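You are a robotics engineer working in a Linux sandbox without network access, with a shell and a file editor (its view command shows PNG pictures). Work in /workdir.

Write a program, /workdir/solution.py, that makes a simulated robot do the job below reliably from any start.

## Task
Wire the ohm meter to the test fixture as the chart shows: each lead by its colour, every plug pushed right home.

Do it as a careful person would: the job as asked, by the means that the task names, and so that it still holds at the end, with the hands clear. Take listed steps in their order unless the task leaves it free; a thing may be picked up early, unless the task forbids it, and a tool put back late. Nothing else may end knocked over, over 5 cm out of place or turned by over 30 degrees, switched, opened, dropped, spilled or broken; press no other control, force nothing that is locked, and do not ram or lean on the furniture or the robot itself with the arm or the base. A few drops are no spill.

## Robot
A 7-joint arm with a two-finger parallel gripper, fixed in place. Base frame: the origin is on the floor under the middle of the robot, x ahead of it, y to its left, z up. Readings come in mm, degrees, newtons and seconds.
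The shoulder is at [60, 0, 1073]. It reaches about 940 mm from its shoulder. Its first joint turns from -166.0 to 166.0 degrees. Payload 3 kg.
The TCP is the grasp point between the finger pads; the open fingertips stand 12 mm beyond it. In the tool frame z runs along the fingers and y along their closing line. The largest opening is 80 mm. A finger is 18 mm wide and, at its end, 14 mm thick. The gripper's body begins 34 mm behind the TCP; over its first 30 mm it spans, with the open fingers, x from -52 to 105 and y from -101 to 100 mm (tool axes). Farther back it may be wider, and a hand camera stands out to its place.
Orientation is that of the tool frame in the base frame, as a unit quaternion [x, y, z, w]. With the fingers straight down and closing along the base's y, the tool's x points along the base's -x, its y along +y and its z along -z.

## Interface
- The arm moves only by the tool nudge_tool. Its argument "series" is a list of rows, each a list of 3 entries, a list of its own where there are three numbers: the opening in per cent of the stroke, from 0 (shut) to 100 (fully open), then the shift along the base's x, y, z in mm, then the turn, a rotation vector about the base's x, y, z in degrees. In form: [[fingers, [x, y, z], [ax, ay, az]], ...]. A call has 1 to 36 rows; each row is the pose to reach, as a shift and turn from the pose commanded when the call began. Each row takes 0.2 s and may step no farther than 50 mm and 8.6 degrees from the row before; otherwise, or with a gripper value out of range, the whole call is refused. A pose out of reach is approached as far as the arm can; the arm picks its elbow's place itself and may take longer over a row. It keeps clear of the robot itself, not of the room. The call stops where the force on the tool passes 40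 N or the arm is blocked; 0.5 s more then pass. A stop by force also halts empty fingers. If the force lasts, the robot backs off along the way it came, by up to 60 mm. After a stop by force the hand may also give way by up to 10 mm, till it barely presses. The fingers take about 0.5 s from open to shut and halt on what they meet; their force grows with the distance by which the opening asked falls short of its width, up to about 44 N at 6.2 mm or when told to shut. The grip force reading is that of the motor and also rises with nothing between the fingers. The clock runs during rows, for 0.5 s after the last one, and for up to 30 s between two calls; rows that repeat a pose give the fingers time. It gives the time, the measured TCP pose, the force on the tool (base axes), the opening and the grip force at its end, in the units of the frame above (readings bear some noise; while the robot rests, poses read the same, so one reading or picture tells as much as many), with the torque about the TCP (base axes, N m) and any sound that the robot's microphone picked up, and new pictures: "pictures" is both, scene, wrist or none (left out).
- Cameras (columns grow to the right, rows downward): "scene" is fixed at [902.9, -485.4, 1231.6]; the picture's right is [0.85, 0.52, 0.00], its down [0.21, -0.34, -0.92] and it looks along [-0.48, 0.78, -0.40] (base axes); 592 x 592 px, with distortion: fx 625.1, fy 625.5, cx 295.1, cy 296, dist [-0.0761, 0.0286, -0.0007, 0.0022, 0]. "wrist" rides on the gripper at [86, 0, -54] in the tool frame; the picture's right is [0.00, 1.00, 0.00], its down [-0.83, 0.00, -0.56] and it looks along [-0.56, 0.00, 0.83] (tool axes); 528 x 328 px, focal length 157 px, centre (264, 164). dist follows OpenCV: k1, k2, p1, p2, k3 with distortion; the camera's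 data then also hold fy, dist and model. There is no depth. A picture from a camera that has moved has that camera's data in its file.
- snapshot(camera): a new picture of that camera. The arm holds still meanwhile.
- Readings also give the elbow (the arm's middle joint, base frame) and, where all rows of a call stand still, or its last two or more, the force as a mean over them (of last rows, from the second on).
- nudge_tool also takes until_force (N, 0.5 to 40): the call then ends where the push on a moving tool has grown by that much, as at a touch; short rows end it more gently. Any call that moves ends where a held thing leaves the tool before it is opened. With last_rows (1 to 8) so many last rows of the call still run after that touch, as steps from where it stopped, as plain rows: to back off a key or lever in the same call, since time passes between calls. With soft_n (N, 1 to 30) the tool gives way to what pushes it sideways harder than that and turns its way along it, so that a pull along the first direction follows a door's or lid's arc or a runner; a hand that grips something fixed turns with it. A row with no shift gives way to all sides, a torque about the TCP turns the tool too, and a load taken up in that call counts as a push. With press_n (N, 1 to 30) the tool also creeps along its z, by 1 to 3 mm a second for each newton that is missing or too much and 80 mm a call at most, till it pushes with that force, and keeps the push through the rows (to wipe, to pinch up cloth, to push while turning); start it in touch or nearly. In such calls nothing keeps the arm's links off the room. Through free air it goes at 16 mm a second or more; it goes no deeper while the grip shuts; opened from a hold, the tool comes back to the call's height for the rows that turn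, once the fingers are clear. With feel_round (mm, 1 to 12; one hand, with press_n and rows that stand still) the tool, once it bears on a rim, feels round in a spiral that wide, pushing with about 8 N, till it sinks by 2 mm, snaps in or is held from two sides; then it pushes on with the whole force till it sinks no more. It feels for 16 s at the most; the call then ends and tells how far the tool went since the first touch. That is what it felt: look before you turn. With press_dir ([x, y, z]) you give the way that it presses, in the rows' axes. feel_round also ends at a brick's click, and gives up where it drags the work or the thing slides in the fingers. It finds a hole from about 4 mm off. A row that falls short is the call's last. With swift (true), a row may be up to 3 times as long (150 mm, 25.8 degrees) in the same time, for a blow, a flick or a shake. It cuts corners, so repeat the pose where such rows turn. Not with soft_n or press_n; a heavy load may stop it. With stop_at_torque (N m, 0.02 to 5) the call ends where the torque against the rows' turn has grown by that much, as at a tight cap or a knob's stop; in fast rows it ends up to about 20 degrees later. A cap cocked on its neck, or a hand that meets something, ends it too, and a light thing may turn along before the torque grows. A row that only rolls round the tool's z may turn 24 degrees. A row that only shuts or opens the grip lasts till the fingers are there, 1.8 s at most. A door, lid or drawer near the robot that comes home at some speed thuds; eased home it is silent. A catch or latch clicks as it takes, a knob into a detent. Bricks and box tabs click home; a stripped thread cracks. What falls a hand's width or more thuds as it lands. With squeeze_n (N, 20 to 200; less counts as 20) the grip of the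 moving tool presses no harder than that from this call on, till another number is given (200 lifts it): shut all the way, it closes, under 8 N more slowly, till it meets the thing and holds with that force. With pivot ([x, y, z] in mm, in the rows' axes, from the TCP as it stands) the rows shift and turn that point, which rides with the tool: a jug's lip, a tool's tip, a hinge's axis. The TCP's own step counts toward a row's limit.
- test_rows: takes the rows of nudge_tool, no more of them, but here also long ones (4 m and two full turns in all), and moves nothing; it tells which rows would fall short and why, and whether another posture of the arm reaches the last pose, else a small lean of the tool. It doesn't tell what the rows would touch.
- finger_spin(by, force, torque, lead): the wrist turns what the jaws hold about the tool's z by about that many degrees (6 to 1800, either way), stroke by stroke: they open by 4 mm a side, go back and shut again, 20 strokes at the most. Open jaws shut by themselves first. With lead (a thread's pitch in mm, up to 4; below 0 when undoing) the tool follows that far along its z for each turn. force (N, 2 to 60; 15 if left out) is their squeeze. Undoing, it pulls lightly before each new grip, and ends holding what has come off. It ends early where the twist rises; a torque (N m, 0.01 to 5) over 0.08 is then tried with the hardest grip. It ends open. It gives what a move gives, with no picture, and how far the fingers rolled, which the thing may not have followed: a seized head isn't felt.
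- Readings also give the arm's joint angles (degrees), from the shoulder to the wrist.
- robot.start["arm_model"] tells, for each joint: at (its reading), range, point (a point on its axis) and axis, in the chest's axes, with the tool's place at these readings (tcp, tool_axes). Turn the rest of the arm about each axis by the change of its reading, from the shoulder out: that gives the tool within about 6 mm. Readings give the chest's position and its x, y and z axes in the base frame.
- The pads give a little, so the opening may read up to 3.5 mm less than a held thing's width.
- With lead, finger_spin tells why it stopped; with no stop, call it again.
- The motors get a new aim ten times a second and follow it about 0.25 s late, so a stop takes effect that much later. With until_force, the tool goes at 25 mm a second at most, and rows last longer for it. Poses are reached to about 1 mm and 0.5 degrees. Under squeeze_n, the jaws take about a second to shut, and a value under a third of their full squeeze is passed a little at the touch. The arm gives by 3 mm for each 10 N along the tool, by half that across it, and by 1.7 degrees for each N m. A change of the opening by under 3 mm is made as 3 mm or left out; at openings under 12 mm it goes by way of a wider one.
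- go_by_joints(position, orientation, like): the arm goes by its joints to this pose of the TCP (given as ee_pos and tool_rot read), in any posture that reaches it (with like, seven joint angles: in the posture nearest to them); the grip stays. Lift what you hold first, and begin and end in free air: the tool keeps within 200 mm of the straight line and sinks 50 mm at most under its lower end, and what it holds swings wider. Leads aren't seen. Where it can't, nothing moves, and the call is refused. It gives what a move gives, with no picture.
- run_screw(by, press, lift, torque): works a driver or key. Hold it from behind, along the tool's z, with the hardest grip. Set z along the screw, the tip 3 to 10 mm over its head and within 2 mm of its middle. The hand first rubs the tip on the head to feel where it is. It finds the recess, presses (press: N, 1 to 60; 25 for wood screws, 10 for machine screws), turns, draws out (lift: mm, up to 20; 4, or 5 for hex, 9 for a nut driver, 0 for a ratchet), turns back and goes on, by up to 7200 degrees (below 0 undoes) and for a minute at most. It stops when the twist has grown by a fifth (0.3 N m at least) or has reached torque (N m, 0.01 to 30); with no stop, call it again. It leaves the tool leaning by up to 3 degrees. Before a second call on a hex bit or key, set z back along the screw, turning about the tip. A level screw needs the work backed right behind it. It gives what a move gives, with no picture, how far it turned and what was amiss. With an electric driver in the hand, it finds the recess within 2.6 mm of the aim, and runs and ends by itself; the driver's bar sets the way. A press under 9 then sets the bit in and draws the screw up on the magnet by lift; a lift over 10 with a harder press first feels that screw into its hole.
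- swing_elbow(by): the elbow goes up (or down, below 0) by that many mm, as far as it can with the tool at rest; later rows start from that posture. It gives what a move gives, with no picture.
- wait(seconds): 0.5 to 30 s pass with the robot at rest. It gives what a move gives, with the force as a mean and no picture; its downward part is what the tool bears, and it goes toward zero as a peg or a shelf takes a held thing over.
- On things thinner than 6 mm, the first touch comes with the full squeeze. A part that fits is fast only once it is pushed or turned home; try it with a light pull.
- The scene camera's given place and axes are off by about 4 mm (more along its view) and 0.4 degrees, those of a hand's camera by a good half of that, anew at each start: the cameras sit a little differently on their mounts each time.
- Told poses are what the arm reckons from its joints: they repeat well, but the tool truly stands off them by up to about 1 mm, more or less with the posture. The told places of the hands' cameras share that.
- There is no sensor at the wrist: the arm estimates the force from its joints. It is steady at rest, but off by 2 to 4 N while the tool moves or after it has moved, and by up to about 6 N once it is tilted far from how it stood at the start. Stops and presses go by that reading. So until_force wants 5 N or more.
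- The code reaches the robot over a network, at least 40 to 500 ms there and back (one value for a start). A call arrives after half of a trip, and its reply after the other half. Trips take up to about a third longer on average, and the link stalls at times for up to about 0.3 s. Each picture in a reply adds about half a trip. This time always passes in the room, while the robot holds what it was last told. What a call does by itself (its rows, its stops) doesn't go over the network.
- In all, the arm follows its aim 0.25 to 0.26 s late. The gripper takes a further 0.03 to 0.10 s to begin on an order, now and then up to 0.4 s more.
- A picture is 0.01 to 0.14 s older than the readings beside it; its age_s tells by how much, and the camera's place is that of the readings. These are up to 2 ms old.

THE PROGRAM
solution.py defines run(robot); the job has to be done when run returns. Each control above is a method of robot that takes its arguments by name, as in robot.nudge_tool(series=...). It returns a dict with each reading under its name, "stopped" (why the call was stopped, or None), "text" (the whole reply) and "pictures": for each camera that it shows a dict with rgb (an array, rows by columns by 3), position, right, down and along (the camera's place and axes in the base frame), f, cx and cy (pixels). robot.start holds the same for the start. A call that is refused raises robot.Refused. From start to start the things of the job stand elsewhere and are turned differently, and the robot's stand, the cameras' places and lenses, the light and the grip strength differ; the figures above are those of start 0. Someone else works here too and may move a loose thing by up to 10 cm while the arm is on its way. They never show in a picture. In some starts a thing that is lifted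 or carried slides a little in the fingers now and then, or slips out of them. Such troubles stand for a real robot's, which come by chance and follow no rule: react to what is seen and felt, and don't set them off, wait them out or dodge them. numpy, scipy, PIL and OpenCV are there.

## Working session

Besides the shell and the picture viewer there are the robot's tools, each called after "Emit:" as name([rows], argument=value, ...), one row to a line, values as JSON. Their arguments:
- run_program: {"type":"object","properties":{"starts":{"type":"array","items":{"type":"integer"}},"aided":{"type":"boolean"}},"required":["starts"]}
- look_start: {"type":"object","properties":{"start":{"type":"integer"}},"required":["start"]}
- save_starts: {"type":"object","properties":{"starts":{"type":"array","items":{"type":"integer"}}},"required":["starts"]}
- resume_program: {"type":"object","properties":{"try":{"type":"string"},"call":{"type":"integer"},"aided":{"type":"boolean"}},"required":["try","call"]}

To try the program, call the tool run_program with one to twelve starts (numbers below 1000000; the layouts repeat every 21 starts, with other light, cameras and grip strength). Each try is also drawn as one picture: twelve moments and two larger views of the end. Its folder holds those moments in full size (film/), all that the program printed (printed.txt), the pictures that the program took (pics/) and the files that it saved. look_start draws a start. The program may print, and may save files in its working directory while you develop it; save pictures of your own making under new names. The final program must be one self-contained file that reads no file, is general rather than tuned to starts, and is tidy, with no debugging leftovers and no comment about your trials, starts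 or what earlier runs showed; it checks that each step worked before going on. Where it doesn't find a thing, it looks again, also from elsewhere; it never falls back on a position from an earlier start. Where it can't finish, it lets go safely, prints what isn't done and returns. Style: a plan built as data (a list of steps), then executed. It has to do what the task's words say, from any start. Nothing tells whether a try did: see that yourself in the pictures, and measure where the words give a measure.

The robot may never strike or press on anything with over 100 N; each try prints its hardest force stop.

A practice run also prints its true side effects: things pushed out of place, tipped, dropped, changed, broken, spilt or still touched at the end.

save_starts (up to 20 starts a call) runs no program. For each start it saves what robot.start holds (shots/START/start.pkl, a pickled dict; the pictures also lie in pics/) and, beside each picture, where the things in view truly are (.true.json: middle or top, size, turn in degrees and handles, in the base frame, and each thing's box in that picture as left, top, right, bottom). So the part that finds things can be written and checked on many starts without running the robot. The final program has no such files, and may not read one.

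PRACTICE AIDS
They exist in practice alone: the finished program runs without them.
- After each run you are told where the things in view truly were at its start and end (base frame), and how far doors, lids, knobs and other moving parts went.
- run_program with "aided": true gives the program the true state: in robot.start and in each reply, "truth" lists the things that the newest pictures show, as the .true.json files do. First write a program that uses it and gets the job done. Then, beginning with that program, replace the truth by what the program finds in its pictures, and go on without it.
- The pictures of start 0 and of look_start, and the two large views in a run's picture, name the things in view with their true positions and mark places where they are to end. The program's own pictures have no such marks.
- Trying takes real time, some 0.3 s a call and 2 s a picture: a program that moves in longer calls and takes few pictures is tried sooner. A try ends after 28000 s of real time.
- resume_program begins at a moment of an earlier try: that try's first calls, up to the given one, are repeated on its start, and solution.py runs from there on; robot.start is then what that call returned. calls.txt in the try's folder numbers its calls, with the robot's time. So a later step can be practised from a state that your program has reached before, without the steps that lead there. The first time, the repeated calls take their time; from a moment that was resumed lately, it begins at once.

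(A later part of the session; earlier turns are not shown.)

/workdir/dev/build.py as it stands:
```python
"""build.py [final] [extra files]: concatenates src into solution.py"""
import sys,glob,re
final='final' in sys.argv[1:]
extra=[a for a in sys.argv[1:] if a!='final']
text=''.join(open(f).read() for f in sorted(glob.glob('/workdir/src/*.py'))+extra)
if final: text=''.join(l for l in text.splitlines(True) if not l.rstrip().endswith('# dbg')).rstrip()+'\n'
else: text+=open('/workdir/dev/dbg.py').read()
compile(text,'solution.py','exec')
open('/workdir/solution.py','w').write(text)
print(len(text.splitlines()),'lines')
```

```bash
cd /workdir && python3 dev/build.py && python3 dev/lint.py; wc -l solution.py src/*.py; ls runs | tail -5
```

```text
1873 lines
unused def restore
unused def __getattr__
undefined {'resume'}
long [(1259, 125), (1392, 127), (1536, 126), (1699, 134), (1811, 204), (1823, 130), (1832, 164), (1843, 166), (1853, 149), (1855, 170), (1856, 154), (1857, 217)]
  1873 solution.py
   176 src/a_base.py
   233 src/b_view.py
   169 src/c_leads.py
   178 src/d_bench.py
    52 src/d_chart.py
   128 src/e_arm.py
   131 src/f_look.py
    55 src/g_grip.py
   290 src/h_pick.py
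   394 src/i_job.py
  3679 total
029_start72
030_start66
031_start66
032_start66
033_start66
```

Emit:
run_program(starts=[87,93,73,74,75,76,77,78,79,80,81,83], aided=true)

```text
start 87: the program ran to its end; ended at 1198 s after 519 calls; force stops 0; side effects: none; picture: runs/034_start87/film.png
truly, at the start (base frame, mm): red lead middle [265.0, 606.0, 742.0]; red plug middle [388.0, 520.0, 746.0], turned -121.0 degrees; red plug middle [361.0, 491.0, 746.0], turned -127.0 degrees; yellow lead middle [400.0, 222.0, 730.0]; yellow plug middle [326.0, 351.0, 746.0], turned 18.0 degrees; yellow plug middle [364.0, 364.0, 746.0], turned 18.0 degrees; blue lead middle [712.0, 303.0, 742.0]; blue plug middle [704.0, 153.0, 746.0], turned 177.0 degrees; blue plug middle [664.0, 161.0, 746.0], turned -170.0 degrees; black lead middle [179.0, 545.0, 742.0]; black plug middle [304.0, 463.0, 746.0], turned 25.0 degrees; black plug middle [278.0, 433.0, 746.0], turned -118.0 degrees; green lead middle [520.0, 318.0, 742.0]; green plug middle [399.0, 407.0, 746.0], turned -158.0 degrees; green plug middle [427.0, 436.0, 746.0], turned 58.0 degrees
truly, at the end (base frame, mm): red lead middle [440.0, 568.0, 838.0]; red plug middle [320.0, 680.0, 806.0], turned -144.0 degrees; red plug middle [531.0, 488.0, 806.0], turned -16.0 degrees; yellow lead middle [441.0, 603.0, 829.0]; yellow plug middle [506.0, 519.0, 806.0], turned 14.0 degrees; yellow plug middle [348.0, 652.0, 806.0], turned 105.0 degrees; blue lead middle [515.0, 559.0, 827.0]; blue plug middle [581.0, 425.0, 806.0], turned 66.0 degrees; blue plug middle [376.0, 624.0, 806.0], turned 37.0 degrees; black lead middle [496.0, 513.0, 834.0]; black plug middle [404.0, 595.0, 806.0],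 turned 42.0 degrees; black plug middle [605.0, 393.0, 806.0], turned -93.0 degrees; green lead middle [560.0, 571.0, 843.0]; green plug middle [556.0, 456.0, 806.0], turned 33.0 degrees; green plug middle [433.0, 567.0, 806.0], turned -2.0 degrees; ohm meter middle [403.0, 651.0, 767.0], turned -45.0 degrees
All ten plugs are home.

start 93: the program ran to its end; ended at 1381 s after 680 calls; force stops 3, the hardest at 40 N; side effects: none; picture: runs/034_start93/film.png
truly, at the start (base frame, mm): red lead middle [156.0, 529.0, 743.0]; red plug middle [306.0, 497.0, 746.0], turned -130.0 degrees; red plug middle [290.0, 476.0, 746.0], turned -110.0 degrees; yellow lead middle [425.0, 117.0, 724.0]; yellow plug middle [356.0, 246.0, 746.0], turned 15.0 degrees; yellow plug middle [395.0, 257.0, 746.0], turned 15.0 degrees; blue lead middle [773.0, 92.0, 742.0]; blue plug middle [630.0, 46.0, 746.0], turned 108.0 degrees; blue plug middle [623.0, 85.0, 746.0], turned 121.0 degrees; black lead middle [227.0, 491.0, 744.0]; black plug middle [304.0, 362.0, 746.0], turned -156.0 degrees; black plug middle [267.0, 346.0, 746.0], turned -154.0 degrees; green lead middle [507.0, 211.0, 742.0]; green plug middle [407.0, 323.0, 746.0], turned -170.0 degrees; green plug middle [440.0, 345.0, 746.0], turned 47.0 degrees
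truly, at the end (base frame, mm): red lead middle [390.0, 532.0, 820.0]; red plug middle [320.0, 610.0, 809.0], turned 149.0 degrees; red plug middle [531.0, 414.0, 806.0], turned -77.0 degrees; yellow lead middle [440.0, 531.0, 835.0]; yellow plug middle [348.0, 581.0, 806.0], turned -169.0 degrees; yellow plug middle [511.0, 449.0, 806.0], turned 98.0 degrees; blue lead middle [493.0, 451.0, 826.0]; blue plug middle [376.0, 553.0, 806.0], turned -142.0 degrees; blue plug middle [571.0, 345.0, 806.0], turned 33.0 degrees; black lead middle [481.0, 455.0, 835.0]; black plug middle [404.0, 525.0, 809.0], turned 48.0 degrees; black plug middle [591.0, 311.0, 806.0], turned -124.0 degrees; green lead middle [558.0, 487.0, 831.0]; green plug middle [551.0, 380.0, 806.0], turned 36.0 degrees; green plug middle [433.0, 496.0, 806.0], turned -37.0 degrees; ohm meter middle [403.0, 580.0, 767.0], turned -45.0 degrees
Setback: the fingers did not get the red lead squarely
Setback: the red plug did not go home in the fixture
All ten plugs are home.

start 73: the program ran to its end; ended at 1478 s after 713 calls; force stops 0; side effects: none; picture: runs/034_start73/film.png
truly, at the start (base frame, mm): red lead middle [132.0, 724.0, 742.0]; red plug middle [265.0, 655.0, 746.0], turned -113.0 degrees; red plug middle [243.0, 623.0, 746.0], turned -119.0 degrees; yellow lead middle [404.0, 284.0, 734.0]; yellow plug middle [349.0, 421.0, 746.0], turned 7.0 degrees; yellow plug middle [387.0, 433.0, 746.0], turned 13.0 degrees; blue lead middle [733.0, 365.0, 742.0]; blue plug middle [671.0, 228.0, 746.0], turned 156.0 degrees; blue plug middle [637.0, 250.0, 746.0], turned 168.0 degrees; black lead middle [112.0, 630.0, 742.0]; black plug middle [238.0, 548.0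, 746.0], turned 26.0 degrees; black plug middle [212.0, 518.0, 746.0], turned -118.0 degrees; green lead middle [386.0, 375.0, 744.0]; green plug middle [292.0, 493.0, 746.0], turned -150.0 degrees; green plug middle [327.0, 513.0, 746.0], turned -151.0 degrees
truly, at the end (base frame, mm): red lead middle [467.0, 709.0, 845.0]; red plug middle [536.0, 565.0, 806.0], turned -125.0 degrees; red plug middle [320.0, 751.0, 806.0], turned 41.0 degrees; yellow lead middle [552.0, 599.0, 805.0]; yellow plug middle [424.0, 569.0, 757.0], turned 167.0 degrees; yellow plug middle [430.0, 587.0, 779.0], turned 90.0 degrees; blue lead middle [537.0, 649.0, 822.0]; blue plug middle [376.0, 694.0, 806.0], turned -138.0 degrees; blue plug middle [592.0, 508.0, 806.0], turned 48.0 degrees; black lead middle [543.0, 582.0, 821.0]; black plug middle [404.0, 666.0, 806.0], turned -123.0 degrees; black plug middle [620.0, 479.0, 806.0], turned 40.0 degrees; green lead middle [582.0, 592.0, 837.0]; green plug middle [564.0, 536.0, 810.0], turned 34.0 degrees; green plug middle [433.0, 638.0, 806.0], turned 37.0 degrees; ohm meter middle [403.0, 721.0, 767.0], turned -45.0 degrees
Setback: the green plug did not go home in the fixture
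Setback: the yellow lead can't be taken anywhere
Setback: the yellow lead can't be taken anywhere
Setback: the yellow lead can't be taken anywhere
Setback: the yellow lead can't be taken anywhere
Setback: the yellow lead can't be taken anywhere
Setback: the yellow lead can't be taken anywhere
Setback: the yellow lead can't be taken anywhere
Setback: the yellow lead can't be taken anywhere
Setback: the yellow lead can't be taken anywhere
Setback: the yellow lead can't be taken anywhere
Setback: the yellow lead can't be taken anywhere
Setback: the yellow lead can't be taken anywhere
Setback: the yellow lead can't be taken anywhere
Setback: the yellow lead can't be taken anywhere
Setback: the yellow lead can't be taken anywhere
Setback: the yellow lead can't be taken anywhere
Setback: the yellow lead can't be taken anywhere
Setback: the yellow lead can't be taken anywhere
Not done: the yellow plug is not home in the meter; the yellow plug is not home in the fixture

start 74: the program ran to its end; ended at 1320 s after 583 calls; force stops 0; side effects: none; picture: runs/034_start74/film.png
truly, at the start (base frame, mm): red lead middle [270.0, 570.0, 742.0]; red plug middle [343.0, 439.0, 746.0], turned -147.0 degrees; red plug middle [306.0, 425.0, 746.0], turned -153.0 degrees; yellow lead middle [543.0, 183.0, 742.0]; yellow plug middle [401.0, 232.0, 746.0], turned -127.0 degrees; yellow plug middle [419.0, 268.0, 746.0], turned -126.0 degrees; blue lead middle [684.0, 163.0, 742.0]; blue plug middle [682.0, 13.0, 746.0], turned -157.0 degrees; blue plug middle [643.0, 18.0, 746.0], turned -94.0 degrees; black lead middle [230.0, 480.0, 742.0]; black plug middle [308.0, 352.0, 746.0], turned -31.0 degrees; black plug middle [272.0, 336.0, 746.0], turned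 -128.0 degrees; green lead middle [459.0, 239.0, 746.0]; green plug middle [370.0, 357.0, 746.0], turned 66.0 degrees; green plug middle [405.0, 377.0, 746.0], turned 33.0 degrees
truly, at the end (base frame, mm): red lead middle [453.0, 495.0, 845.0]; red plug middle [355.0, 574.0, 806.0], turned 32.0 degrees; red plug middle [582.0, 389.0, 809.0], turned -37.0 degrees; yellow lead middle [494.0, 459.0, 833.0]; yellow plug middle [383.0, 546.0, 806.0], turned 169.0 degrees; yellow plug middle [549.0, 413.0, 806.0], turned 48.0 degrees; blue lead middle [556.0, 419.0, 826.0]; blue plug middle [411.0, 518.0, 806.0], turned -140.0 degrees; blue plug middle [645.0, 341.0, 806.0], turned 49.0 degrees; black lead middle [580.0, 433.0, 837.0]; black plug middle [677.0, 317.0, 806.0], turned 86.0 degrees; black plug middle [440.0, 489.0, 806.0], turned 39.0 degrees; green lead middle [528.0, 438.0, 827.0]; green plug middle [468.0, 461.0, 806.0], turned 41.0 degrees; green plug middle [613.0, 365.0, 806.0], turned -123.0 degrees; ohm meter middle [438.0, 545.0, 767.0], turned -45.0 degrees
All ten plugs are home.

start 75: the program ran to its end; ended at 1363 s after 581 calls; force stops 0; side effects: none; picture: runs/034_start75/film.png
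truly, at the start (base frame, mm): red lead middle [254.0, 744.0, 742.0]; red plug middle [334.0, 615.0, 746.0], turned -157.0 degrees; red plug middle [295.0, 605.0, 746.0], turned -163.0 degrees; yellow lead middle [539.0, 270.0, 742.0]; yellow plug middle [433.0, 371.0, 746.0], turned -140.0 degrees; yellow plug middle [461.0, 399.0, 746.0], turned -139.0 degrees; blue lead middle [795.0, 225.0, 742.0]; blue plug middle [654.0, 174.0, 746.0], turned 117.0 degrees; blue plug middle [645.0, 213.0, 746.0], turned 151.0 degrees; black lead middle [210.0, 562.0, 742.0]; black plug middle [340.0, 487.0, 746.0], turned 28.0 degrees; black plug middle [315.0, 456.0, 746.0], turned -115.0 degrees; green lead middle [532.0, 403.0, 742.0]; green plug middle [410.0, 490.0, 746.0], turned -157.0 degrees; green plug middle [437.0, 519.0, 746.0], turned 60.0 degrees
truly, at the end (base frame, mm): red lead middle [444.0, 624.0, 832.0]; red plug middle [525.0, 536.0, 806.0], turned -135.0 degrees; red plug middle [320.0, 751.0, 806.0], turned -55.0 degrees; yellow lead middle [465.0, 669.0, 835.0]; yellow plug middle [499.0, 567.0, 806.0], turned 34.0 degrees; yellow plug middle [348.0, 723.0, 806.0], turned 5.0 degrees; blue lead middle [519.0, 614.0, 827.0]; blue plug middle [576.0, 475.0, 806.0], turned 76.0 degrees; blue plug middle [376.0, 694.0, 806.0], turned 39.0 degrees; black lead middle [534.0, 593.0, 836.0]; black plug middle [602.0, 444.0, 806.0], turned 69.0 degrees; black plug middle [404.0, 666.0, 806.0], turned 39.0 degrees; green lead middle [482.0, 609.0, 839.0]; green plug middle [433.0, 638.0, 806.0], turned 54.0 degrees; green plug middle [551.0, 506.0, 806.0], turned -91.0 degrees; test fixture middle [580.0, 530.0, 777.0], turned -50.0 degrees
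All ten plugs are home.

start 76: the program ran to its end; ended at 1496 s after 751 calls; force stops 0; side effects: none; picture: runs/034_start76/film.png
truly, at the start (base frame, mm): red lead middle [176.0, 721.0, 742.0]; red plug middle [302.0, 639.0, 746.0], turned -119.0 degrees; red plug middle [276.0, 609.0, 746.0], turned -125.0 degrees; yellow lead middle [467.0, 407.0, 742.0]; yellow plug middle [321.0, 437.0, 746.0], turned -121.0 degrees; yellow plug middle [334.0, 475.0, 746.0], turned -118.0 degrees; blue lead middle [704.0, 347.0, 743.0]; blue plug middle [614.0, 223.0, 746.0], turned 138.0 degrees; blue plug middle [590.0, 254.0, 746.0], turned -42.0 degrees; black lead middle [97.0, 619.0, 740.0]; black plug middle [241.0, 582.0, 746.0], turned 69.0 degrees; black plug middle [227.0, 545.0, 746.0], turned 69.0 degrees; green lead middle [604.0, 426.0, 744.0]; green plug middle [467.0, 488.0, 746.0], turned -122.0 degrees; green plug middle [489.0, 521.0, 746.0], turned -123.0 degrees
truly, at the end (base frame, mm): red lead middle [445.0, 735.0, 840.0]; red plug middle [517.0, 603.0, 806.0], turned -162.0 degrees; red plug middle [284.0, 786.0, 806.0], turned 49.0 degrees; yellow lead middle [384.0, 667.0, 839.0]; yellow plug middle [490.0, 633.0, 807.0], turned -148.0 degrees; yellow plug middle [313.0, 758.0, 806.0], turned 37.0 degrees; blue lead middle [481.0, 642.0, 845.0]; blue plug middle [341.0, 730.0, 806.0], turned -139.0 degrees; blue plug middle [571.0, 544.0, 806.0], turned 35.0 degrees; black lead middle [504.0, 640.0, 846.0]; black plug middle [369.0, 701.0, 806.0], turned 13.0 degrees; black plug middle [597.0, 514.0, 806.0], turned 68.0 degrees; green lead middle [364.0, 486.0, 751.0]; green plug middle [404.0, 406.0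, 748.0], turned 58.0 degrees; green plug middle [248.0, 581.0, 748.0], turned -50.0 degrees; ohm meter middle [368.0, 757.0, 767.0], turned -45.0 degrees
Setback: the green lead slipped in the fingers
Setback: the green lead slipped in the fingers
Not done: the green plug is not home in the meter; the green plug is not home in the fixture

start 77: the program ran to its end; ended at 1207 s after 494 calls; force stops 0; side effects: none; picture: runs/034_start77/film.png
truly, at the start (base frame, mm): red lead middle [151.0, 739.0, 743.0]; red plug middle [243.0, 620.0, 746.0], turned -142.0 degrees; red plug middle [208.0, 600.0, 746.0], turned 25.0 degrees; yellow lead middle [467.0, 213.0, 742.0]; yellow plug middle [386.0, 339.0, 746.0], turned -166.0 degrees; yellow plug middle [422.0, 356.0, 746.0], turned -166.0 degrees; blue lead middle [744.0, 313.0, 742.0]; blue plug middle [697.0, 171.0, 746.0], turned 162.0 degrees; blue plug middle [661.0, 189.0, 746.0], turned 174.0 degrees; black lead middle [197.0, 600.0, 742.0]; black plug middle [281.0, 476.0, 746.0], turned -36.0 degrees; black plug middle [245.0, 458.0, 746.0], turned -121.0 degrees; green lead middle [540.0, 377.0, 742.0]; green plug middle [408.0, 439.0, 746.0], turned -138.0 degrees; green plug middle [424.0, 475.0, 746.0], turned 73.0 degrees; test fixture middle [553.0, 527.0, 777.0], turned -39.0 degrees
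truly, at the end (base frame, mm): red lead middle [428.0, 662.0, 846.0]; red plug middle [498.0, 523.0, 806.0], turned -136.0 degrees; red plug middle [284.0, 716.0, 806.0], turned 44.0 degrees; yellow lead middle [436.0, 674.0, 822.0]; yellow plug middle [313.0, 687.0, 806.0], turned -176.0 degrees; yellow plug middle [467.0, 549.0, 806.0], turned 44.0 degrees; blue lead middle [482.0, 553.0, 829.0]; blue plug middle [341.0, 659.0, 806.0], turned -124.0 degrees; blue plug middle [560.0, 472.0, 806.0], turned 55.0 degrees; black lead middle [450.0, 557.0, 831.0]; black plug middle [369.0, 631.0, 806.0], turned 53.0 degrees; black plug middle [591.0, 447.0, 806.0], turned -67.0 degrees; green lead middle [518.0, 606.0, 819.0]; green plug middle [529.0, 498.0, 806.0], turned 165.0 degrees; green plug middle [397.0, 602.0, 806.0], turned -143.0 degrees; ohm meter middle [368.0, 686.0, 767.0], turned -45.0 degrees
All ten plugs are home.

start 78: the program ran to its end; ended at 1118 s after 442 calls; force stops 0; side effects: none; picture: runs/034_start78/film.png
truly, at the start (base frame, mm): red lead middle [33.0, 706.0, 743.0]; red plug middle [155.0, 614.0, 746.0], turned 11.0 degrees; red plug middle [134.0, 604.0, 746.0], turned 117.0 degrees; yellow lead middle [391.0, 267.0, 742.0]; yellow plug middle [261.0, 341.0, 746.0], turned -139.0 degrees; yellow plug middle [285.0, 373.0, 746.0], turned -136.0 degrees; blue lead middle [661.0, 364.0, 742.0]; blue plug middle [594.0, 229.0, 746.0], turned 154.0 degrees; blue plug middle [561.0, 252.0, 746.0], turned 166.0 degrees; black lead middle [80.0, 597.0, 743.0]; black plug middle [194.0, 503.0, 746.0], turned 37.0 degrees; black plug middle [167.0, 473.0, 746.0], turned 43.0 degrees; green lead middle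 [470.0, 362.0, 742.0]; green plug middle [350.0, 452.0, 746.0], turned -158.0 degrees; green plug middle [378.0, 480.0, 746.0], turned 58.0 degrees; test fixture middle [505.0, 537.0, 777.0], turned -49.0 degrees
truly, at the end (base frame, mm): red lead middle [373.0, 681.0, 823.0]; red plug middle [214.0, 716.0, 806.0], turned -132.0 degrees; red plug middle [450.0, 542.0, 806.0], turned -8.0 degrees; yellow lead middle [355.0, 657.0, 828.0]; yellow plug middle [242.0, 687.0, 806.0], turned -124.0 degrees; yellow plug middle [424.0, 572.0, 806.0], turned 42.0 degrees; blue lead middle [412.0, 567.0, 831.0]; blue plug middle [270.0, 659.0, 806.0], turned -128.0 degrees; blue plug middle [503.0, 482.0, 806.0], turned 43.0 degrees; black lead middle [407.0, 580.0, 826.0]; black plug middle [298.0, 631.0, 806.0], turned 47.0 degrees; black plug middle [529.0, 451.0, 806.0], turned -140.0 degrees; green lead middle [477.0, 596.0, 846.0]; green plug middle [327.0, 602.0, 806.0], turned 54.0 degrees; green plug middle [477.0, 512.0, 806.0], turned -27.0 degrees; ohm meter middle [297.0, 686.0, 767.0], turned -45.0 degrees
All ten plugs are home.

start 79: the program ran to its end; ended at 1102 s after 497 calls; force stops 0; side effects: none; picture: runs/034_start79/film.png
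truly, at the start (base frame, mm): red lead middle [232.0, 538.0, 742.0]; red plug middle [355.0, 453.0, 746.0], turned -121.0 degrees; red plug middle [328.0, 423.0, 746.0], turned -127.0 degrees; yellow lead middle [487.0, 143.0, 742.0]; yellow plug middle [374.0, 241.0, 746.0], turned -152.0 degrees; yellow plug middle [403.0, 267.0, 746.0], turned -151.0 degrees; blue lead middle [746.0, 273.0, 742.0]; blue plug middle [682.0, 137.0, 746.0], turned 155.0 degrees; blue plug middle [649.0, 158.0, 746.0], turned 168.0 degrees; black lead middle [121.0, 518.0, 742.0]; black plug middle [249.0, 440.0, 746.0], turned 27.0 degrees; black plug middle [223.0, 409.0, 746.0], turned -117.0 degrees; green lead middle [447.0, 287.0, 742.0]; green plug middle [299.0, 310.0, 746.0], turned -131.0 degrees; green plug middle [310.0, 349.0, 746.0], turned 106.0 degrees
truly, at the end (base frame, mm): red lead middle [459.0, 510.0, 848.0]; red plug middle [320.0, 610.0, 806.0], turned -163.0 degrees; red plug middle [530.0, 411.0, 806.0], turned 62.0 degrees; yellow lead middle [477.0, 562.0, 831.0]; yellow plug middle [499.0, 436.0, 806.0], turned 69.0 degrees; yellow plug middle [348.0, 581.0, 806.0], turned 28.0 degrees; blue lead middle [517.0, 469.0, 833.0]; blue plug middle [376.0, 553.0, 806.0], turned -153.0 degrees; blue plug middle [593.0, 362.0, 806.0], turned 55.0 degrees; black lead middle [548.0, 476.0, 843.0]; black plug middle [625.0, 337.0, 806.0], turned -118.0 degrees; black plug middle [404.0, 525.0, 806.0], turned 46.0 degrees; green lead middle [539.0, 506.0, 814.0]; green plug middle [433.0, 496.0, 806.0], turned 52.0 degrees; green plug middle [562.0, 386.0, 806.0], turned -39.0 degrees; ohm meter middle [403.0, 580.0, 767.0], turned -45.0 degrees
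All ten plugs are home.

start 80: the program ran to its end; ended at 1251 s after 563 calls; force stops 0; side effects: none; picture: runs/034_start80/film.png
truly, at the start (base frame, mm): red lead middle [270.0, 630.0, 742.0]; red plug middle [367.0, 513.0, 746.0], turned -147.0 degrees; red plug middle [330.0, 497.0, 746.0], turned -153.0 degrees; yellow lead middle [491.0, 249.0, 742.0]; yellow plug middle [361.0, 327.0, 746.0], turned -126.0 degrees; yellow plug middle [390.0, 357.0, 746.0], turned -137.0 degrees; blue lead middle [772.0, 341.0, 742.0]; blue plug middle [766.0, 191.0, 746.0], turned -168.0 degrees; blue plug middle [727.0, 198.0, 746.0], turned -130.0 degrees; black lead middle [154.0, 516.0, 742.0]; black plug middle [281.0, 435.0, 746.0], turned 26.0 degrees; black plug middle [255.0, 405.0, 746.0], turned -118.0 degrees; green lead middle [598.0, 265.0, 742.0]; green plug middle [475.0, 348.0, 746.0], turned -150.0 degrees; green plug middle [501.0, 381.0, 746.0], turned 76.0 degrees; ohm meter middle [438.0, 615.0, 767.0], turned -45.0 degrees
truly, at the end (base frame, mm): red lead middle [448.0, 568.0, 854.0]; red plug middle [355.0, 645.0, 806.0], turned -130.0 degrees; red plug middle [550.0, 440.0, 806.0], turned -37.0 degrees; yellow lead middle [472.0, 556.0, 834.0]; yellow plug middle [521.0, 467.0, 806.0], turned -98.0 degrees; yellow plug middle [383.0, 617.0, 806.0], turned 41.0 degrees; blue lead middle [533.0, 530.0, 839.0]; blue plug middle [608.0, 385.0, 806.0], turned 38.0 degrees; blue plug middle [411.0, 588.0, 806.0], turned -130.0 degrees; black lead middle [522.0, 482.0, 825.0]; black plug middle [440.0, 560.0, 806.0], turned 36.0 degrees; black plug middle [638.0, 358.0, 806.0], turned -144.0 degrees; green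 lead middle [557.0, 436.0, 835.0]; green plug middle [579.0, 413.0, 806.0], turned -69.0 degrees; green plug middle [468.0, 532.0, 806.0], turned 176.0 degrees; test fixture middle [605.0, 440.0, 777.0], turned -43.0 degrees
Setback: there is no way to the blue lead
All ten plugs are home.

start 81: the program ran to its end; ended at 1189 s after 547 calls; force stops 0; side effects: none; picture: runs/034_start81/film.png
truly, at the start (base frame, mm): red lead middle [172.0, 636.0, 742.0]; red plug middle [288.0, 541.0, 746.0], turned -125.0 degrees; red plug middle [259.0, 514.0, 746.0], turned -132.0 degrees; yellow lead middle [457.0, 267.0, 742.0]; yellow plug middle [314.0, 312.0, 746.0], turned -125.0 degrees; yellow plug middle [331.0, 348.0, 746.0], turned -122.0 degrees; blue lead middle [721.0, 275.0, 742.0]; blue plug middle [679.0, 131.0, 746.0], turned 164.0 degrees; blue plug middle [643.0, 147.0, 746.0], turned 177.0 degrees; black lead middle [150.0, 523.0, 742.0]; black plug middle [254.0, 415.0, 746.0], turned 13.0 degrees; black plug middle [222.0, 392.0, 746.0], turned -131.0 degrees; green lead middle [539.0, 303.0, 742.0]; green plug middle [398.0, 354.0, 746.0], turned -155.0 degrees; green plug middle [417.0, 390.0, 746.0], turned 81.0 degrees; ohm meter middle [368.0, 615.0, 767.0], turned -45.0 degrees
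truly, at the end (base frame, mm): red lead middle [420.0, 576.0, 867.0]; red plug middle [284.0, 645.0, 806.0], turned -178.0 degrees; red plug middle [497.0, 451.0, 806.0], turned 6.0 degrees; yellow lead middle [427.0, 544.0, 834.0]; yellow plug middle [312.0, 617.0, 806.0], turned -172.0 degrees; yellow plug middle [468.0, 479.0, 806.0], turned 41.0 degrees; blue lead middle [475.0, 484.0, 830.0]; blue plug middle [341.0, 588.0, 806.0], turned -125.0 degrees; blue plug middle [556.0, 397.0, 806.0], turned 55.0 degrees; black lead middle [514.0, 508.0, 847.0]; black plug middle [585.0, 369.0, 806.0], turned -130.0 degrees; black plug middle [369.0, 560.0, 806.0], turned 33.0 degrees; green lead middle [507.0, 547.0, 834.0]; green plug middle [397.0, 532.0, 806.0], turned 147.0 degrees; green plug middle [527.0, 424.0, 806.0], turned -121.0 degrees; ohm meter middle [368.0, 615.0, 767.0], turned -45.0 degrees
All ten plugs are home.

start 83: the program ran to its end; ended at 1238 s after 586 calls; force stops 0; side effects: none; picture: runs/034_start83/film.png
truly, at the start (base frame, mm): red lead middle [163.0, 540.0, 742.0]; red plug middle [309.0, 507.0, 746.0], turned -97.0 degrees; red plug middle [295.0, 469.0, 746.0], turned -106.0 degrees; yellow lead middle [456.0, 100.0, 732.0]; yellow plug middle [381.0, 229.0, 746.0], turned 20.0 degrees; yellow plug middle [419.0, 242.0, 746.0], turned 20.0 degrees; blue lead middle [736.0, 183.0, 742.0]; blue plug middle [690.0, 40.0, 746.0], turned 163.0 degrees; blue plug middle [654.0, 57.0, 746.0], turned 175.0 degrees; black lead middle [277.0, 519.0, 744.0]; black plug middle [380.0, 413.0, 746.0], turned -38.0 degrees; black plug middle [348.0, 390.0, 746.0], turned 21.0 degrees; green lead middle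 [592.0, 227.0, 742.0]; green plug middle [457.0, 293.0, 746.0], turned -148.0 degrees; green plug middle [480.0, 327.0, 746.0], turned 69.0 degrees; ohm meter middle [403.0, 580.0, 767.0], turned -45.0 degrees
truly, at the end (base frame, mm): red lead middle [465.0, 510.0, 840.0]; red plug middle [320.0, 610.0, 806.0], turned -139.0 degrees; red plug middle [527.0, 404.0, 812.0], turned 55.0 degrees; yellow lead middle [441.0, 515.0, 832.0]; yellow plug middle [348.0, 581.0, 806.0], turned -121.0 degrees; yellow plug middle [497.0, 431.0, 806.0], turned 121.0 degrees; blue lead middle [509.0, 494.0, 827.0]; blue plug middle [586.0, 350.0, 806.0], turned 90.0 degrees; blue plug middle [376.0, 553.0, 806.0], turned 41.0 degrees; black lead middle [552.0, 465.0, 829.0]; black plug middle [405.0, 525.0, 806.0], turned -169.0 degrees; black plug middle [615.0, 323.0, 806.0], turned -89.0 degrees; green lead middle [545.0, 505.0, 819.0]; green plug middle [433.0, 497.0, 806.0], turned 143.0 degrees; green plug middle [556.0, 377.0, 806.0], turned -122.0 degrees; ohm meter middle [403.0, 580.0, 767.0], turned -45.0 degrees
All ten plugs are home.
```

```bash
cd /workdir && cat src/i_job.py
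```

```text
# ---------------------------------------------------------------- plugging in

# The pin's way (right, back) round a socket, just over the top, that pushes cords off it.
SWEEP = [(0, -4), (0, 12), (0, 25), (8, 18), (10, 0), (8, -18), (0, -28), (-8, -18), (-10, 0), (-8, 18), (0, 25),
         (0, 0)]
# Where the pin is set down (ahead, aside) to find the socket's mouth, the likeliest place first.
TAPS = sorted(((1 + 2.2 * (i + j % 2 / 2), 0.4 + 1.7 * j) for i in range(-5, 6) for j in range(-2, 3)),
              key=lambda tap: abs(tap[0] - 1.8) + 2.4 * abs(tap[1] - 0.6))[:28]
PULLS = (8, 13, 20)  # newtons with which a caught lead is lifted, try after try
# The hand's way that lifts a cord over the row of plugs and lowers it behind them, with the pin turned away from the
# cord: (share of the way between the lead's sockets, behind the row, share of the arch's height, the fingers' lean).
ARCH = [(0.3, -110, 0, 20), (0.25, -90, 1, 20), (0.15, 25, 0.97, 20), (0.55, 25, 0.65, 25), (1, 20, 0, 35)]
ARCH_HEIGHTS = (400, 330, 280)  # try after try
HOME = 1.6  # a plug that looks higher than this over its seat is not home


class Job(Picker):
    def __init__(self, robot):
        super().__init__(robot)
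        self.checked, self.snapped, self.mended, self.in_doubt = {}, set(), [], False
        self.littered = set()  # sockets on which a cord may lie

    def pose_over(self, socket, swing, height, held=None):
        """The tool pose that holds the plug upright with its tip at height over a socket."""
        held = held or self.held
        lean = np.degrees(np.arctan2(held.axis[0], held.axis[2]))
        tool = tool_axes(self.bench.boxes[socket[0]].heading + 90 + swing, lean)
        return self.bench.socket(socket) + height * UP - tool @ held.tip, tool

    def winding(self, goal, place, anchor):
        """How far the hand would swing across the cord, which runs to anchor, on its way to a posture."""
        s = np.linspace(0, 1, 30)[:, None]
        places = self.arm.place + s * (place - self.arm.place)
        tools = self.arm.kinematics.forward(self.arm.joints + s * (goal - self.arm.joints))[1]
        side, cord = np.cross(tools[:, :, 1], UP), anchor - places
        angle = np.arctan2(side[:, 1], side[:, 0]) - np.arctan2(cord[:, 1], cord[:, 0])
        angle = np.degrees(np.unwrap(np.concatenate([[0], angle])))
        return max(0.0, abs(angle).max() - 160)

    def approaches(self, socket, held, anchor=None):
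        """(swing, posture) for the ways in which the hand can stand at a socket, the best first."""
        options = []
        for swing in (0, 6, -6, 12, -12, 18, -18, 24, -24, 36, -36):
            seat, tool = self.pose_over(socket, swing, -PIN_LENGTH, held)
            room = self.bench.clearance(seat + HAND @ tool.T).min()
            for cost, joints in self.postures(seat, tool)[:3] if room > 0.5 and len(options) < 7 else ():
                wound = 0 if anchor is None else self.winding(joints, seat, anchor)
                options.append((cost + 0.6 * abs(swing) + 0.3 * wound + 4 * max(0, 6 - room), swing, joints))
        return [option[1:] for option in sorted(options, key=lambda option: option[0])]

    def way_over(self, first, second, top):
        """(place, lean) for the hand on its way from a lead's first socket to its second."""
        start, end = self.bench.socket(first), self.bench.socket(second)
        return [(start + share * (end - start) + behind * self.bench.inward + max(155, height * top) * UP, lean)
                for share, behind, height, lean in ARCH]

    def way_beside(self, socket, anchor):
        """(place, lean) for the hand on its way to a socket, such that the cord to anchor trails along the row."""
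        place, right = self.bench.socket(socket), towards(self.bench.heading - 90)
        return [(place + 80 * np.sign((anchor - place) @ right) * right - 30 * self.bench.inward + 155 * UP, 25)]

    def lead_along(self, way, heading, joints):
        """Leads the held plug along a way that ends near the posture joints.

        Where the cord is caught and begins to pull, the hand backs off and leaves it at that.
        """
        arm, poses = self.arm, [(place, tool_axes(heading, lean)) for place, lean in way]
        for place, tool in poses[::-1]:
            joints = arm.kinematics.solve(place, tool, [joints])[0][0]
        if not self.go(*poses[0], near=joints):
            note("no lead along")  # dbg
            return
        for place, tool in poses[1:]:
            back = unit(arm.place - place)
            stopped = arm.pull(place, tool, 7)
            if stopped: note("lay", stopped[:60], np.linalg.norm(arm.place - place), arm.force)  # dbg
            self.check_hold()
            if stopped and stopped != SHORT:
                arm.line(arm.place + 30 * back, step=10)
                break

    def carry_to(self, socket, anchor, way):
        """Brings the held plug, whose cord runs to anchor, along a way over a socket. Gives the hand's swing."""
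        for swing, joints in self.approaches(socket, self.held, anchor):
            note("carry", socket, swing, "wound", self.winding(joints, self.bench.socket(socket), anchor))  # dbg
            self.lead_along(way, self.bench.boxes[socket[0]].heading + 90 + swing, joints)
            if self.go(*self.pose_over(socket, swing, STAGE), near=joints):
                return swing
        raise Trouble(f"there is no way to the {socket[0]}'s socket")

    def sweep(self, socket, swing):
        arm, axes = self.arm, self.bench.boxes[socket[0]].axes
        place, tool = self.pose_over(socket, swing, 0)
        path = [place + axes @ [*p, 1.5] for p in SWEEP]
        if not arm.line(path[0], tool, step=4, until_force=7):
            arm.nudge([(p, tool) for p in path[1:]], until_force=7)
        note("sweep", (arm.place - place) @ axes)  # dbg
        arm.line(at_height(arm.place, place[2] + 8), step=4)
        arm.line(place + 8 * UP, tool, step=8)

    def enter(self, socket, swing):
        """Brings the pin into the socket's mouth. False where something lies on the socket.

        A plug that is askew in the fingers has its pin off its place, so the hand taps about for the mouth.
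        With the pin in it, the way back over the socket sets the plug straight.
        """
        arm, (place, tool) = self.arm, self.pose_over(socket, swing, 0)
        forward, touches = unit(at_height(tool[:, 2], 0)), []
        if arm.line(place + 5 * UP, tool, step=6, until_force=8):
            arm.line(place + 5 * UP, tool, step=2, until_force=8)
        for ahead, aside in TAPS:
            middle, top = place + aside * tool[:, 1], max(touches, default=place[2])
            spot = at_height(middle + ahead * forward, top)
            if touches:
                arm.nudge([(at_height(p, top + 3.5), tool) for p in (arm.place, arm.place, spot)])
            arm.line(spot - 9 * UP, tool, step=1.1, until_force=6)
            touches.append(arm.place[2])
            self.check_hold()
            if arm.place[2] > place[2] + 2.8:
                note("enter high", ahead, aside, arm.place[2] - place[2])  # dbg
                return False
            if top - 3 < arm.place[2] and (arm.place[2] < top - 1 or len(touches) < 3):  # perhaps on the mouth's rim
                arm.stay(4, press_n=9, press_dir=[0, 0, -1])
            note("enter", ahead, aside, place[2] - touches[-1], (arm.place - place) @ self.bench.boxes[socket[0]].axes)  # dbg
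            if arm.place[2] < top - 3:
                if abs(ahead) > 1.5:
                    arm.line(at_height(middle, arm.place[2]), tool, step=0.8)
                if arm.place[2] > top - 6:
                    arm.stay(6, press_n=11, press_dir=[0, 0, -1])
                    note("  in", top - arm.place[2])  # dbg
                if arm.place[2] < top - 5:
                    return True
        raise Upset(f"the {self.held.colour} plug's pin did not find the socket")

    def regrip(self, socket, swing):
        """Leaves the plug to stand in the socket's mouth, and takes it anew as it should sit in the fingers."""
        arm, usual = self.arm, usual_hold(self.held.colour)
        arm.stay(4, press_n=12, press_dir=[0, 0, -1])
        arm.set_fingers(17)
        arm.line(*self.pose_over(socket, swing, -7.5, usual), step=2)
        arm.set_fingers(0)
        note("regrip", arm.width)  # dbg
        self.hold(usual)
        self.check_hold()

    def push(self, socket, swing):
        """Pushes the plug down. Gives whether it snapped in."""
        arm, seat = self.arm, self.pose_over(socket, swing, -PIN_LENGTH)[0]
        arm.line(at_height(arm.place, seat[2] - 11), step=1.2, until_force=24)
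        note("push", arm.place[2] - seat[2], arm.force[2], "SNAP" if "snap" in arm.heard else "no snap")  # dbg
        arm.relax()
        return arm.count("snap") > 0

    def release(self, socket):
        """Lets go of a plug that was pushed home, and backs away from it."""
        arm = self.arm
        self.bench.seated[socket] = self.held.colour
        self.snapped.add(socket)
        arm.set_fingers(21)
        self.hold(None)
        arm.line(arm.place - 60 * arm.tool[:, 2], step=10)
        arm.line(arm.place + 70 * UP, step=15)

    def pull_out(self, socket, swing):
        arm, place = self.arm, self.pose_over(socket, swing, 0)[0]
        arm.line(at_height(arm.place, place[2] + 5), step=3)
        self.check_hold()
        self.listen(pops=int(socket in self.snapped))
        self.bench.seated.pop(socket, None)
        self.snapped.discard(socket)
        arm.line(at_height(arm.place, place[2] + 45), step=12, pictures="wrist")

    def set_in(self, socket, swing):
        """Plugs the held plug in from above its socket; where a cord gets under it, sweeps and tries again."""
        self.arm.line(*self.pose_over(socket, swing, 40), step=15, pictures="wrist")
        for _ in range(3):
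            slide = self.look_at_hold()
            self.arm.count("snap")
            if socket in self.littered:
                self.sweep(socket, swing)
            if self.enter(socket, swing):
                if socket in self.littered or abs(slide) > 4:
                    self.regrip(socket, swing)
                if self.push(socket, swing):
                    return self.release(socket)
            self.littered.add(socket)
            self.pull_out(socket, swing)
        raise Trouble(f"the {self.held.colour} plug did not go home in the {socket[0]}")

    def take_standing(self, socket, height=0.0):
        """Goes to a plug that stands at height over its seat and takes hold of it. Gives the hand's swing."""
        arm, held = self.arm, usual_hold(self.bench.seated[socket])
        for swing, joints in self.approaches(socket, held):
            place, tool = self.pose_over(socket, swing, height - PIN_LENGTH, held)
            if self.go(place - 60 * tool[:, 2] + 70 * UP, tool, near=joints):
                arm.opening = 21
                if any(arm.line(place - back * tool[:, 2], tool, step=8, until_force=12) for back in (60, 0)):
                    raise Trouble(f"the way to the {held.colour} plug in the {socket[0]} is blocked")
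                arm.set_fingers(0)
                if not 9 < arm.width < 13:
                    raise Upset(f"the fingers did not get the {held.colour} plug in the {socket[0]} squarely")
                self.hold(held)
                in_front = self.bench.spot(self.bench.right_of(place), 160, BARREL_RADIUS)
                self.rest = Grip(Plug(held.colour, in_front, -self.bench.inward), self.bench.level, LEAN)
                return swing
        raise Trouble(f"there is no way to the {held.colour} plug in the {socket[0]}")

    def plug_first_end(self, colour, pull):
        socket = self.lay_out(self.wiring[colour], pull)
        anchor = self.laid[-1].middle
        self.set_in(socket, self.carry_to(socket, anchor, self.way_beside(socket, anchor)))

    def connect(self, colour, effort):
        """Takes a plug of a lead off the table and puts it into one of its sockets."""
        free = self.open_sockets(colour)
        if not self.take_plug(self.search(colour), LEANING_GRIPS):
            raise Buried(f"no {colour} plug lies so that it can be taken")
        self.look_at_hold()
        if len(free) == 2:
            self.plug_first_end(colour, PULLS[effort % 3])
        else:
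            first = next(socket for socket in self.wiring[colour] if socket not in free)
            way = self.way_over(first, free[0], ARCH_HEIGHTS[effort % 3])
            self.set_in(free[0], self.carry_to(free[0], self.bench.socket(first), way))
        self.failed = []

    def free_lead(self, colour, effort):
        """Takes a lead wherever it can be taken, also by an end that is plugged in, and lays it out anew."""
        plugged = [socket for socket in self.wiring[colour] if socket in self.bench.seated]
        if plugged:
            self.pull_out(plugged[0], self.take_standing(plugged[0]))
            self.look_at_hold()
            self.arm.line(self.arm.place + 90 * UP, step=15)
            self.plug_first_end(colour, PULLS[effort % 3])
        elif self.take_plug(self.plugs_in(colour, self.views, 0), UPRIGHT_GRIPS):
            self.lay_out([], PULLS[effort % 3])
            self.lay_down()
            self.let_go()
        else:
            self.take_cord(colour)
            self.drag_out()
            self.let_go()

    def recover(self, trouble):
        """Backs off and ends with an empty hand; what it held is laid on the table."""
        note("TROUBLE", trouble)  # dbg
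        print("Setback:", trouble)
        arm = self.arm
        self.in_doubt |= isinstance(trouble, Upset)
        if self.held is not None and arm.width > EMPTY:
            if self.bench.from_boxes(arm.place) < 50:
                arm.line(arm.place + 25 * UP, step=4)
                arm.line(arm.place + HOVER * UP, step=15)
            try:
                self.lay_down()
            except Trouble as other:
                print("Setback:", other)
        self.let_go()

    def listen(self, pops=0):
        """Trusts no plug any more if more than so many were heard to come out."""
        if self.arm.count("pop") > pops:
            self.snapped, self.in_doubt = set(), True

    def take_stock(self):
        """After a mishap, or the sound of a plug coming out, looks anew at the instruments and the plugs in them."""
        self.listen()
        if self.in_doubt:
            self.checked, self.in_doubt = {}, False
            for name in self.bench.boxes:
                self.measure_again(name)
                self.look_along(name)

    def look_along(self, name):
        """Sees from the front which plugs stand in an instrument. Gives their heights over their seats."""
        box, heights = self.bench.boxes[name], {}
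        wanted = {socket: colour for colour in COLOURS for socket in self.wiring[colour] if socket[0] == name}
        for right in (0, 60, -60):
            place, tool = camera_pose(box.middle + box.axes @ [right, -150, 20], box.heading + 90, 84)
            if not self.go(place + 80 * UP, tool):
                continue
            self.arm.line(place, tool, step=15)
            view = self.bench.prepare(self.arm.look())
            seen = {socket: standing_height(view, self.bench.socket(socket), wanted[socket]) for socket in wanted}
            measured = [height for height in seen.values() if height]
            usual = np.clip(np.median(measured), -1.5, 1.5) if len(measured) > 2 else 0.0
            note("H", name[0], " ".join("%s/%s" % (seen[s] and round(seen[s], 1), true_height(self, s)) for s in sorted(seen)))  # dbg
            for socket, height in seen.items():
                if height is not None:
                    heights[socket] = min(height and height - usual, heights.get(socket, np.inf))
            self.arm.line(place + 80 * UP, tool, step=15)
            if all(heights.get(socket, np.inf) <= HOME for socket in wanted if socket in self.bench.seated):
                break
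        for socket, colour in wanted.items():
            self.bench.seated.pop(socket, None)
            if socket in self.snapped:
                heights[socket] = min(heights.get(socket, 0.0), 4.0)  # cords may hide it
            if socket in heights:
                self.bench.seated[socket] = colour
        return heights

    # ---- the steps of the plan

    def wire(self, colour, may_wait=False):
        """Plugs in both ends of a lead. One that lies buried may wait till the others are off the table."""
        self.failed, buried, failures = [], False, 0
        for _ in range(12):
            try:
                self.take_stock()
                if not self.open_sockets(colour) or self.arm.reply["time"] > PATIENCE:
                    return
                note("==", colour, SPY.calls); save_state(self)  # dbg
                self.checked = {}
                (self.free_lead if buried else self.connect)(colour, failures // 2)
                buried = False
            except Trouble as trouble:
                failures += 1
                buried = isinstance(trouble, Buried)
                if not buried:
                    self.recover(trouble)
                elif may_wait and len(self.open_sockets(colour)) == 2:
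                    return

    def wire_if_free(self, colour):
        self.wire(colour, may_wait=True)

    def check(self, name):
        self.take_stock()
        if name not in self.checked:
            note("== check", name); save_state(self)  # dbg
            self.checked[name] = self.look_along(name)

    def mend(self, name):
        """Pushes home the plugs that the check found standing too high. Where that was tried, sets them in anew."""
        for socket, height in list(self.checked.get(name, {}).items()):
            if height > HOME and self.arm.reply["time"] < PATIENCE:
                note("== mend", SPY.calls, socket, height); save_state(self)  # dbg
                self.checked = {}
                self.mended.append(socket)
                swing = self.take_standing(socket, height)
                if self.mended.count(socket) % 2:
                    self.push(socket, swing)
                    self.release(socket)
                else:
                    self.littered.add(socket)
                    self.pull_out(socket, swing)
                    self.set_in(socket, swing)

    def plan(self):
        """The leads that lie farthest from the instruments come first: that makes room for the others.

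        The later rounds do nothing unless a lead had to wait or a check found fault.
        """
        def room(colour):
            return max([self.bench.from_boxes(plug.middle) for plug, _ in self.plugs_in(colour, self.views)], default=0)

        leads, boxes = sorted(COLOURS, key=room, reverse=True), list(self.bench.boxes)
        first_round = [(self.wire_if_free, colour) for colour in leads]
        later_round = ([(self.wire, colour) for colour in leads]
                       + [(action, name) for name in boxes for action in (self.check, self.mend)])
        return first_round + 3 * later_round + [(self.check, name) for name in boxes]

    def withdraw(self):
        """Takes the empty hand up and away from the instruments."""
        if self.held is not None:
            self.recover(Trouble("the work was broken off"))
        if not (self.bench and self.look_at(self.bench.spot(0, 20, 50), 280, self.bench.heading, (35, 45, 25))):
            self.arm.line(self.arm.place + HOVER * UP, step=15)

    def not_done(self):
        if not self.wiring:
            return ["no lead is wired"]
        return [f"the {colour} plug is not home in the {socket[0]}" for colour, sockets in self.wiring.items()
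                for socket in sockets if self.checked.get(socket[0], {}).get(socket, np.inf) > HOME]


def run(robot):
    job = Job(robot)
    try:
        job.survey()
        job.read_wiring()
        for action, subject in job.plan():
            try:
                action(subject)
            except Trouble as trouble:
                job.recover(trouble)
    except Trouble as trouble:
        print("Stopped:", trouble)
    try:
        job.withdraw()
    except Trouble as trouble:
        print("The hand could not be taken away:", trouble)
    left = job.not_done()
    print("Not done: " + "; ".join(left) if left else "All ten plugs are home.")
```

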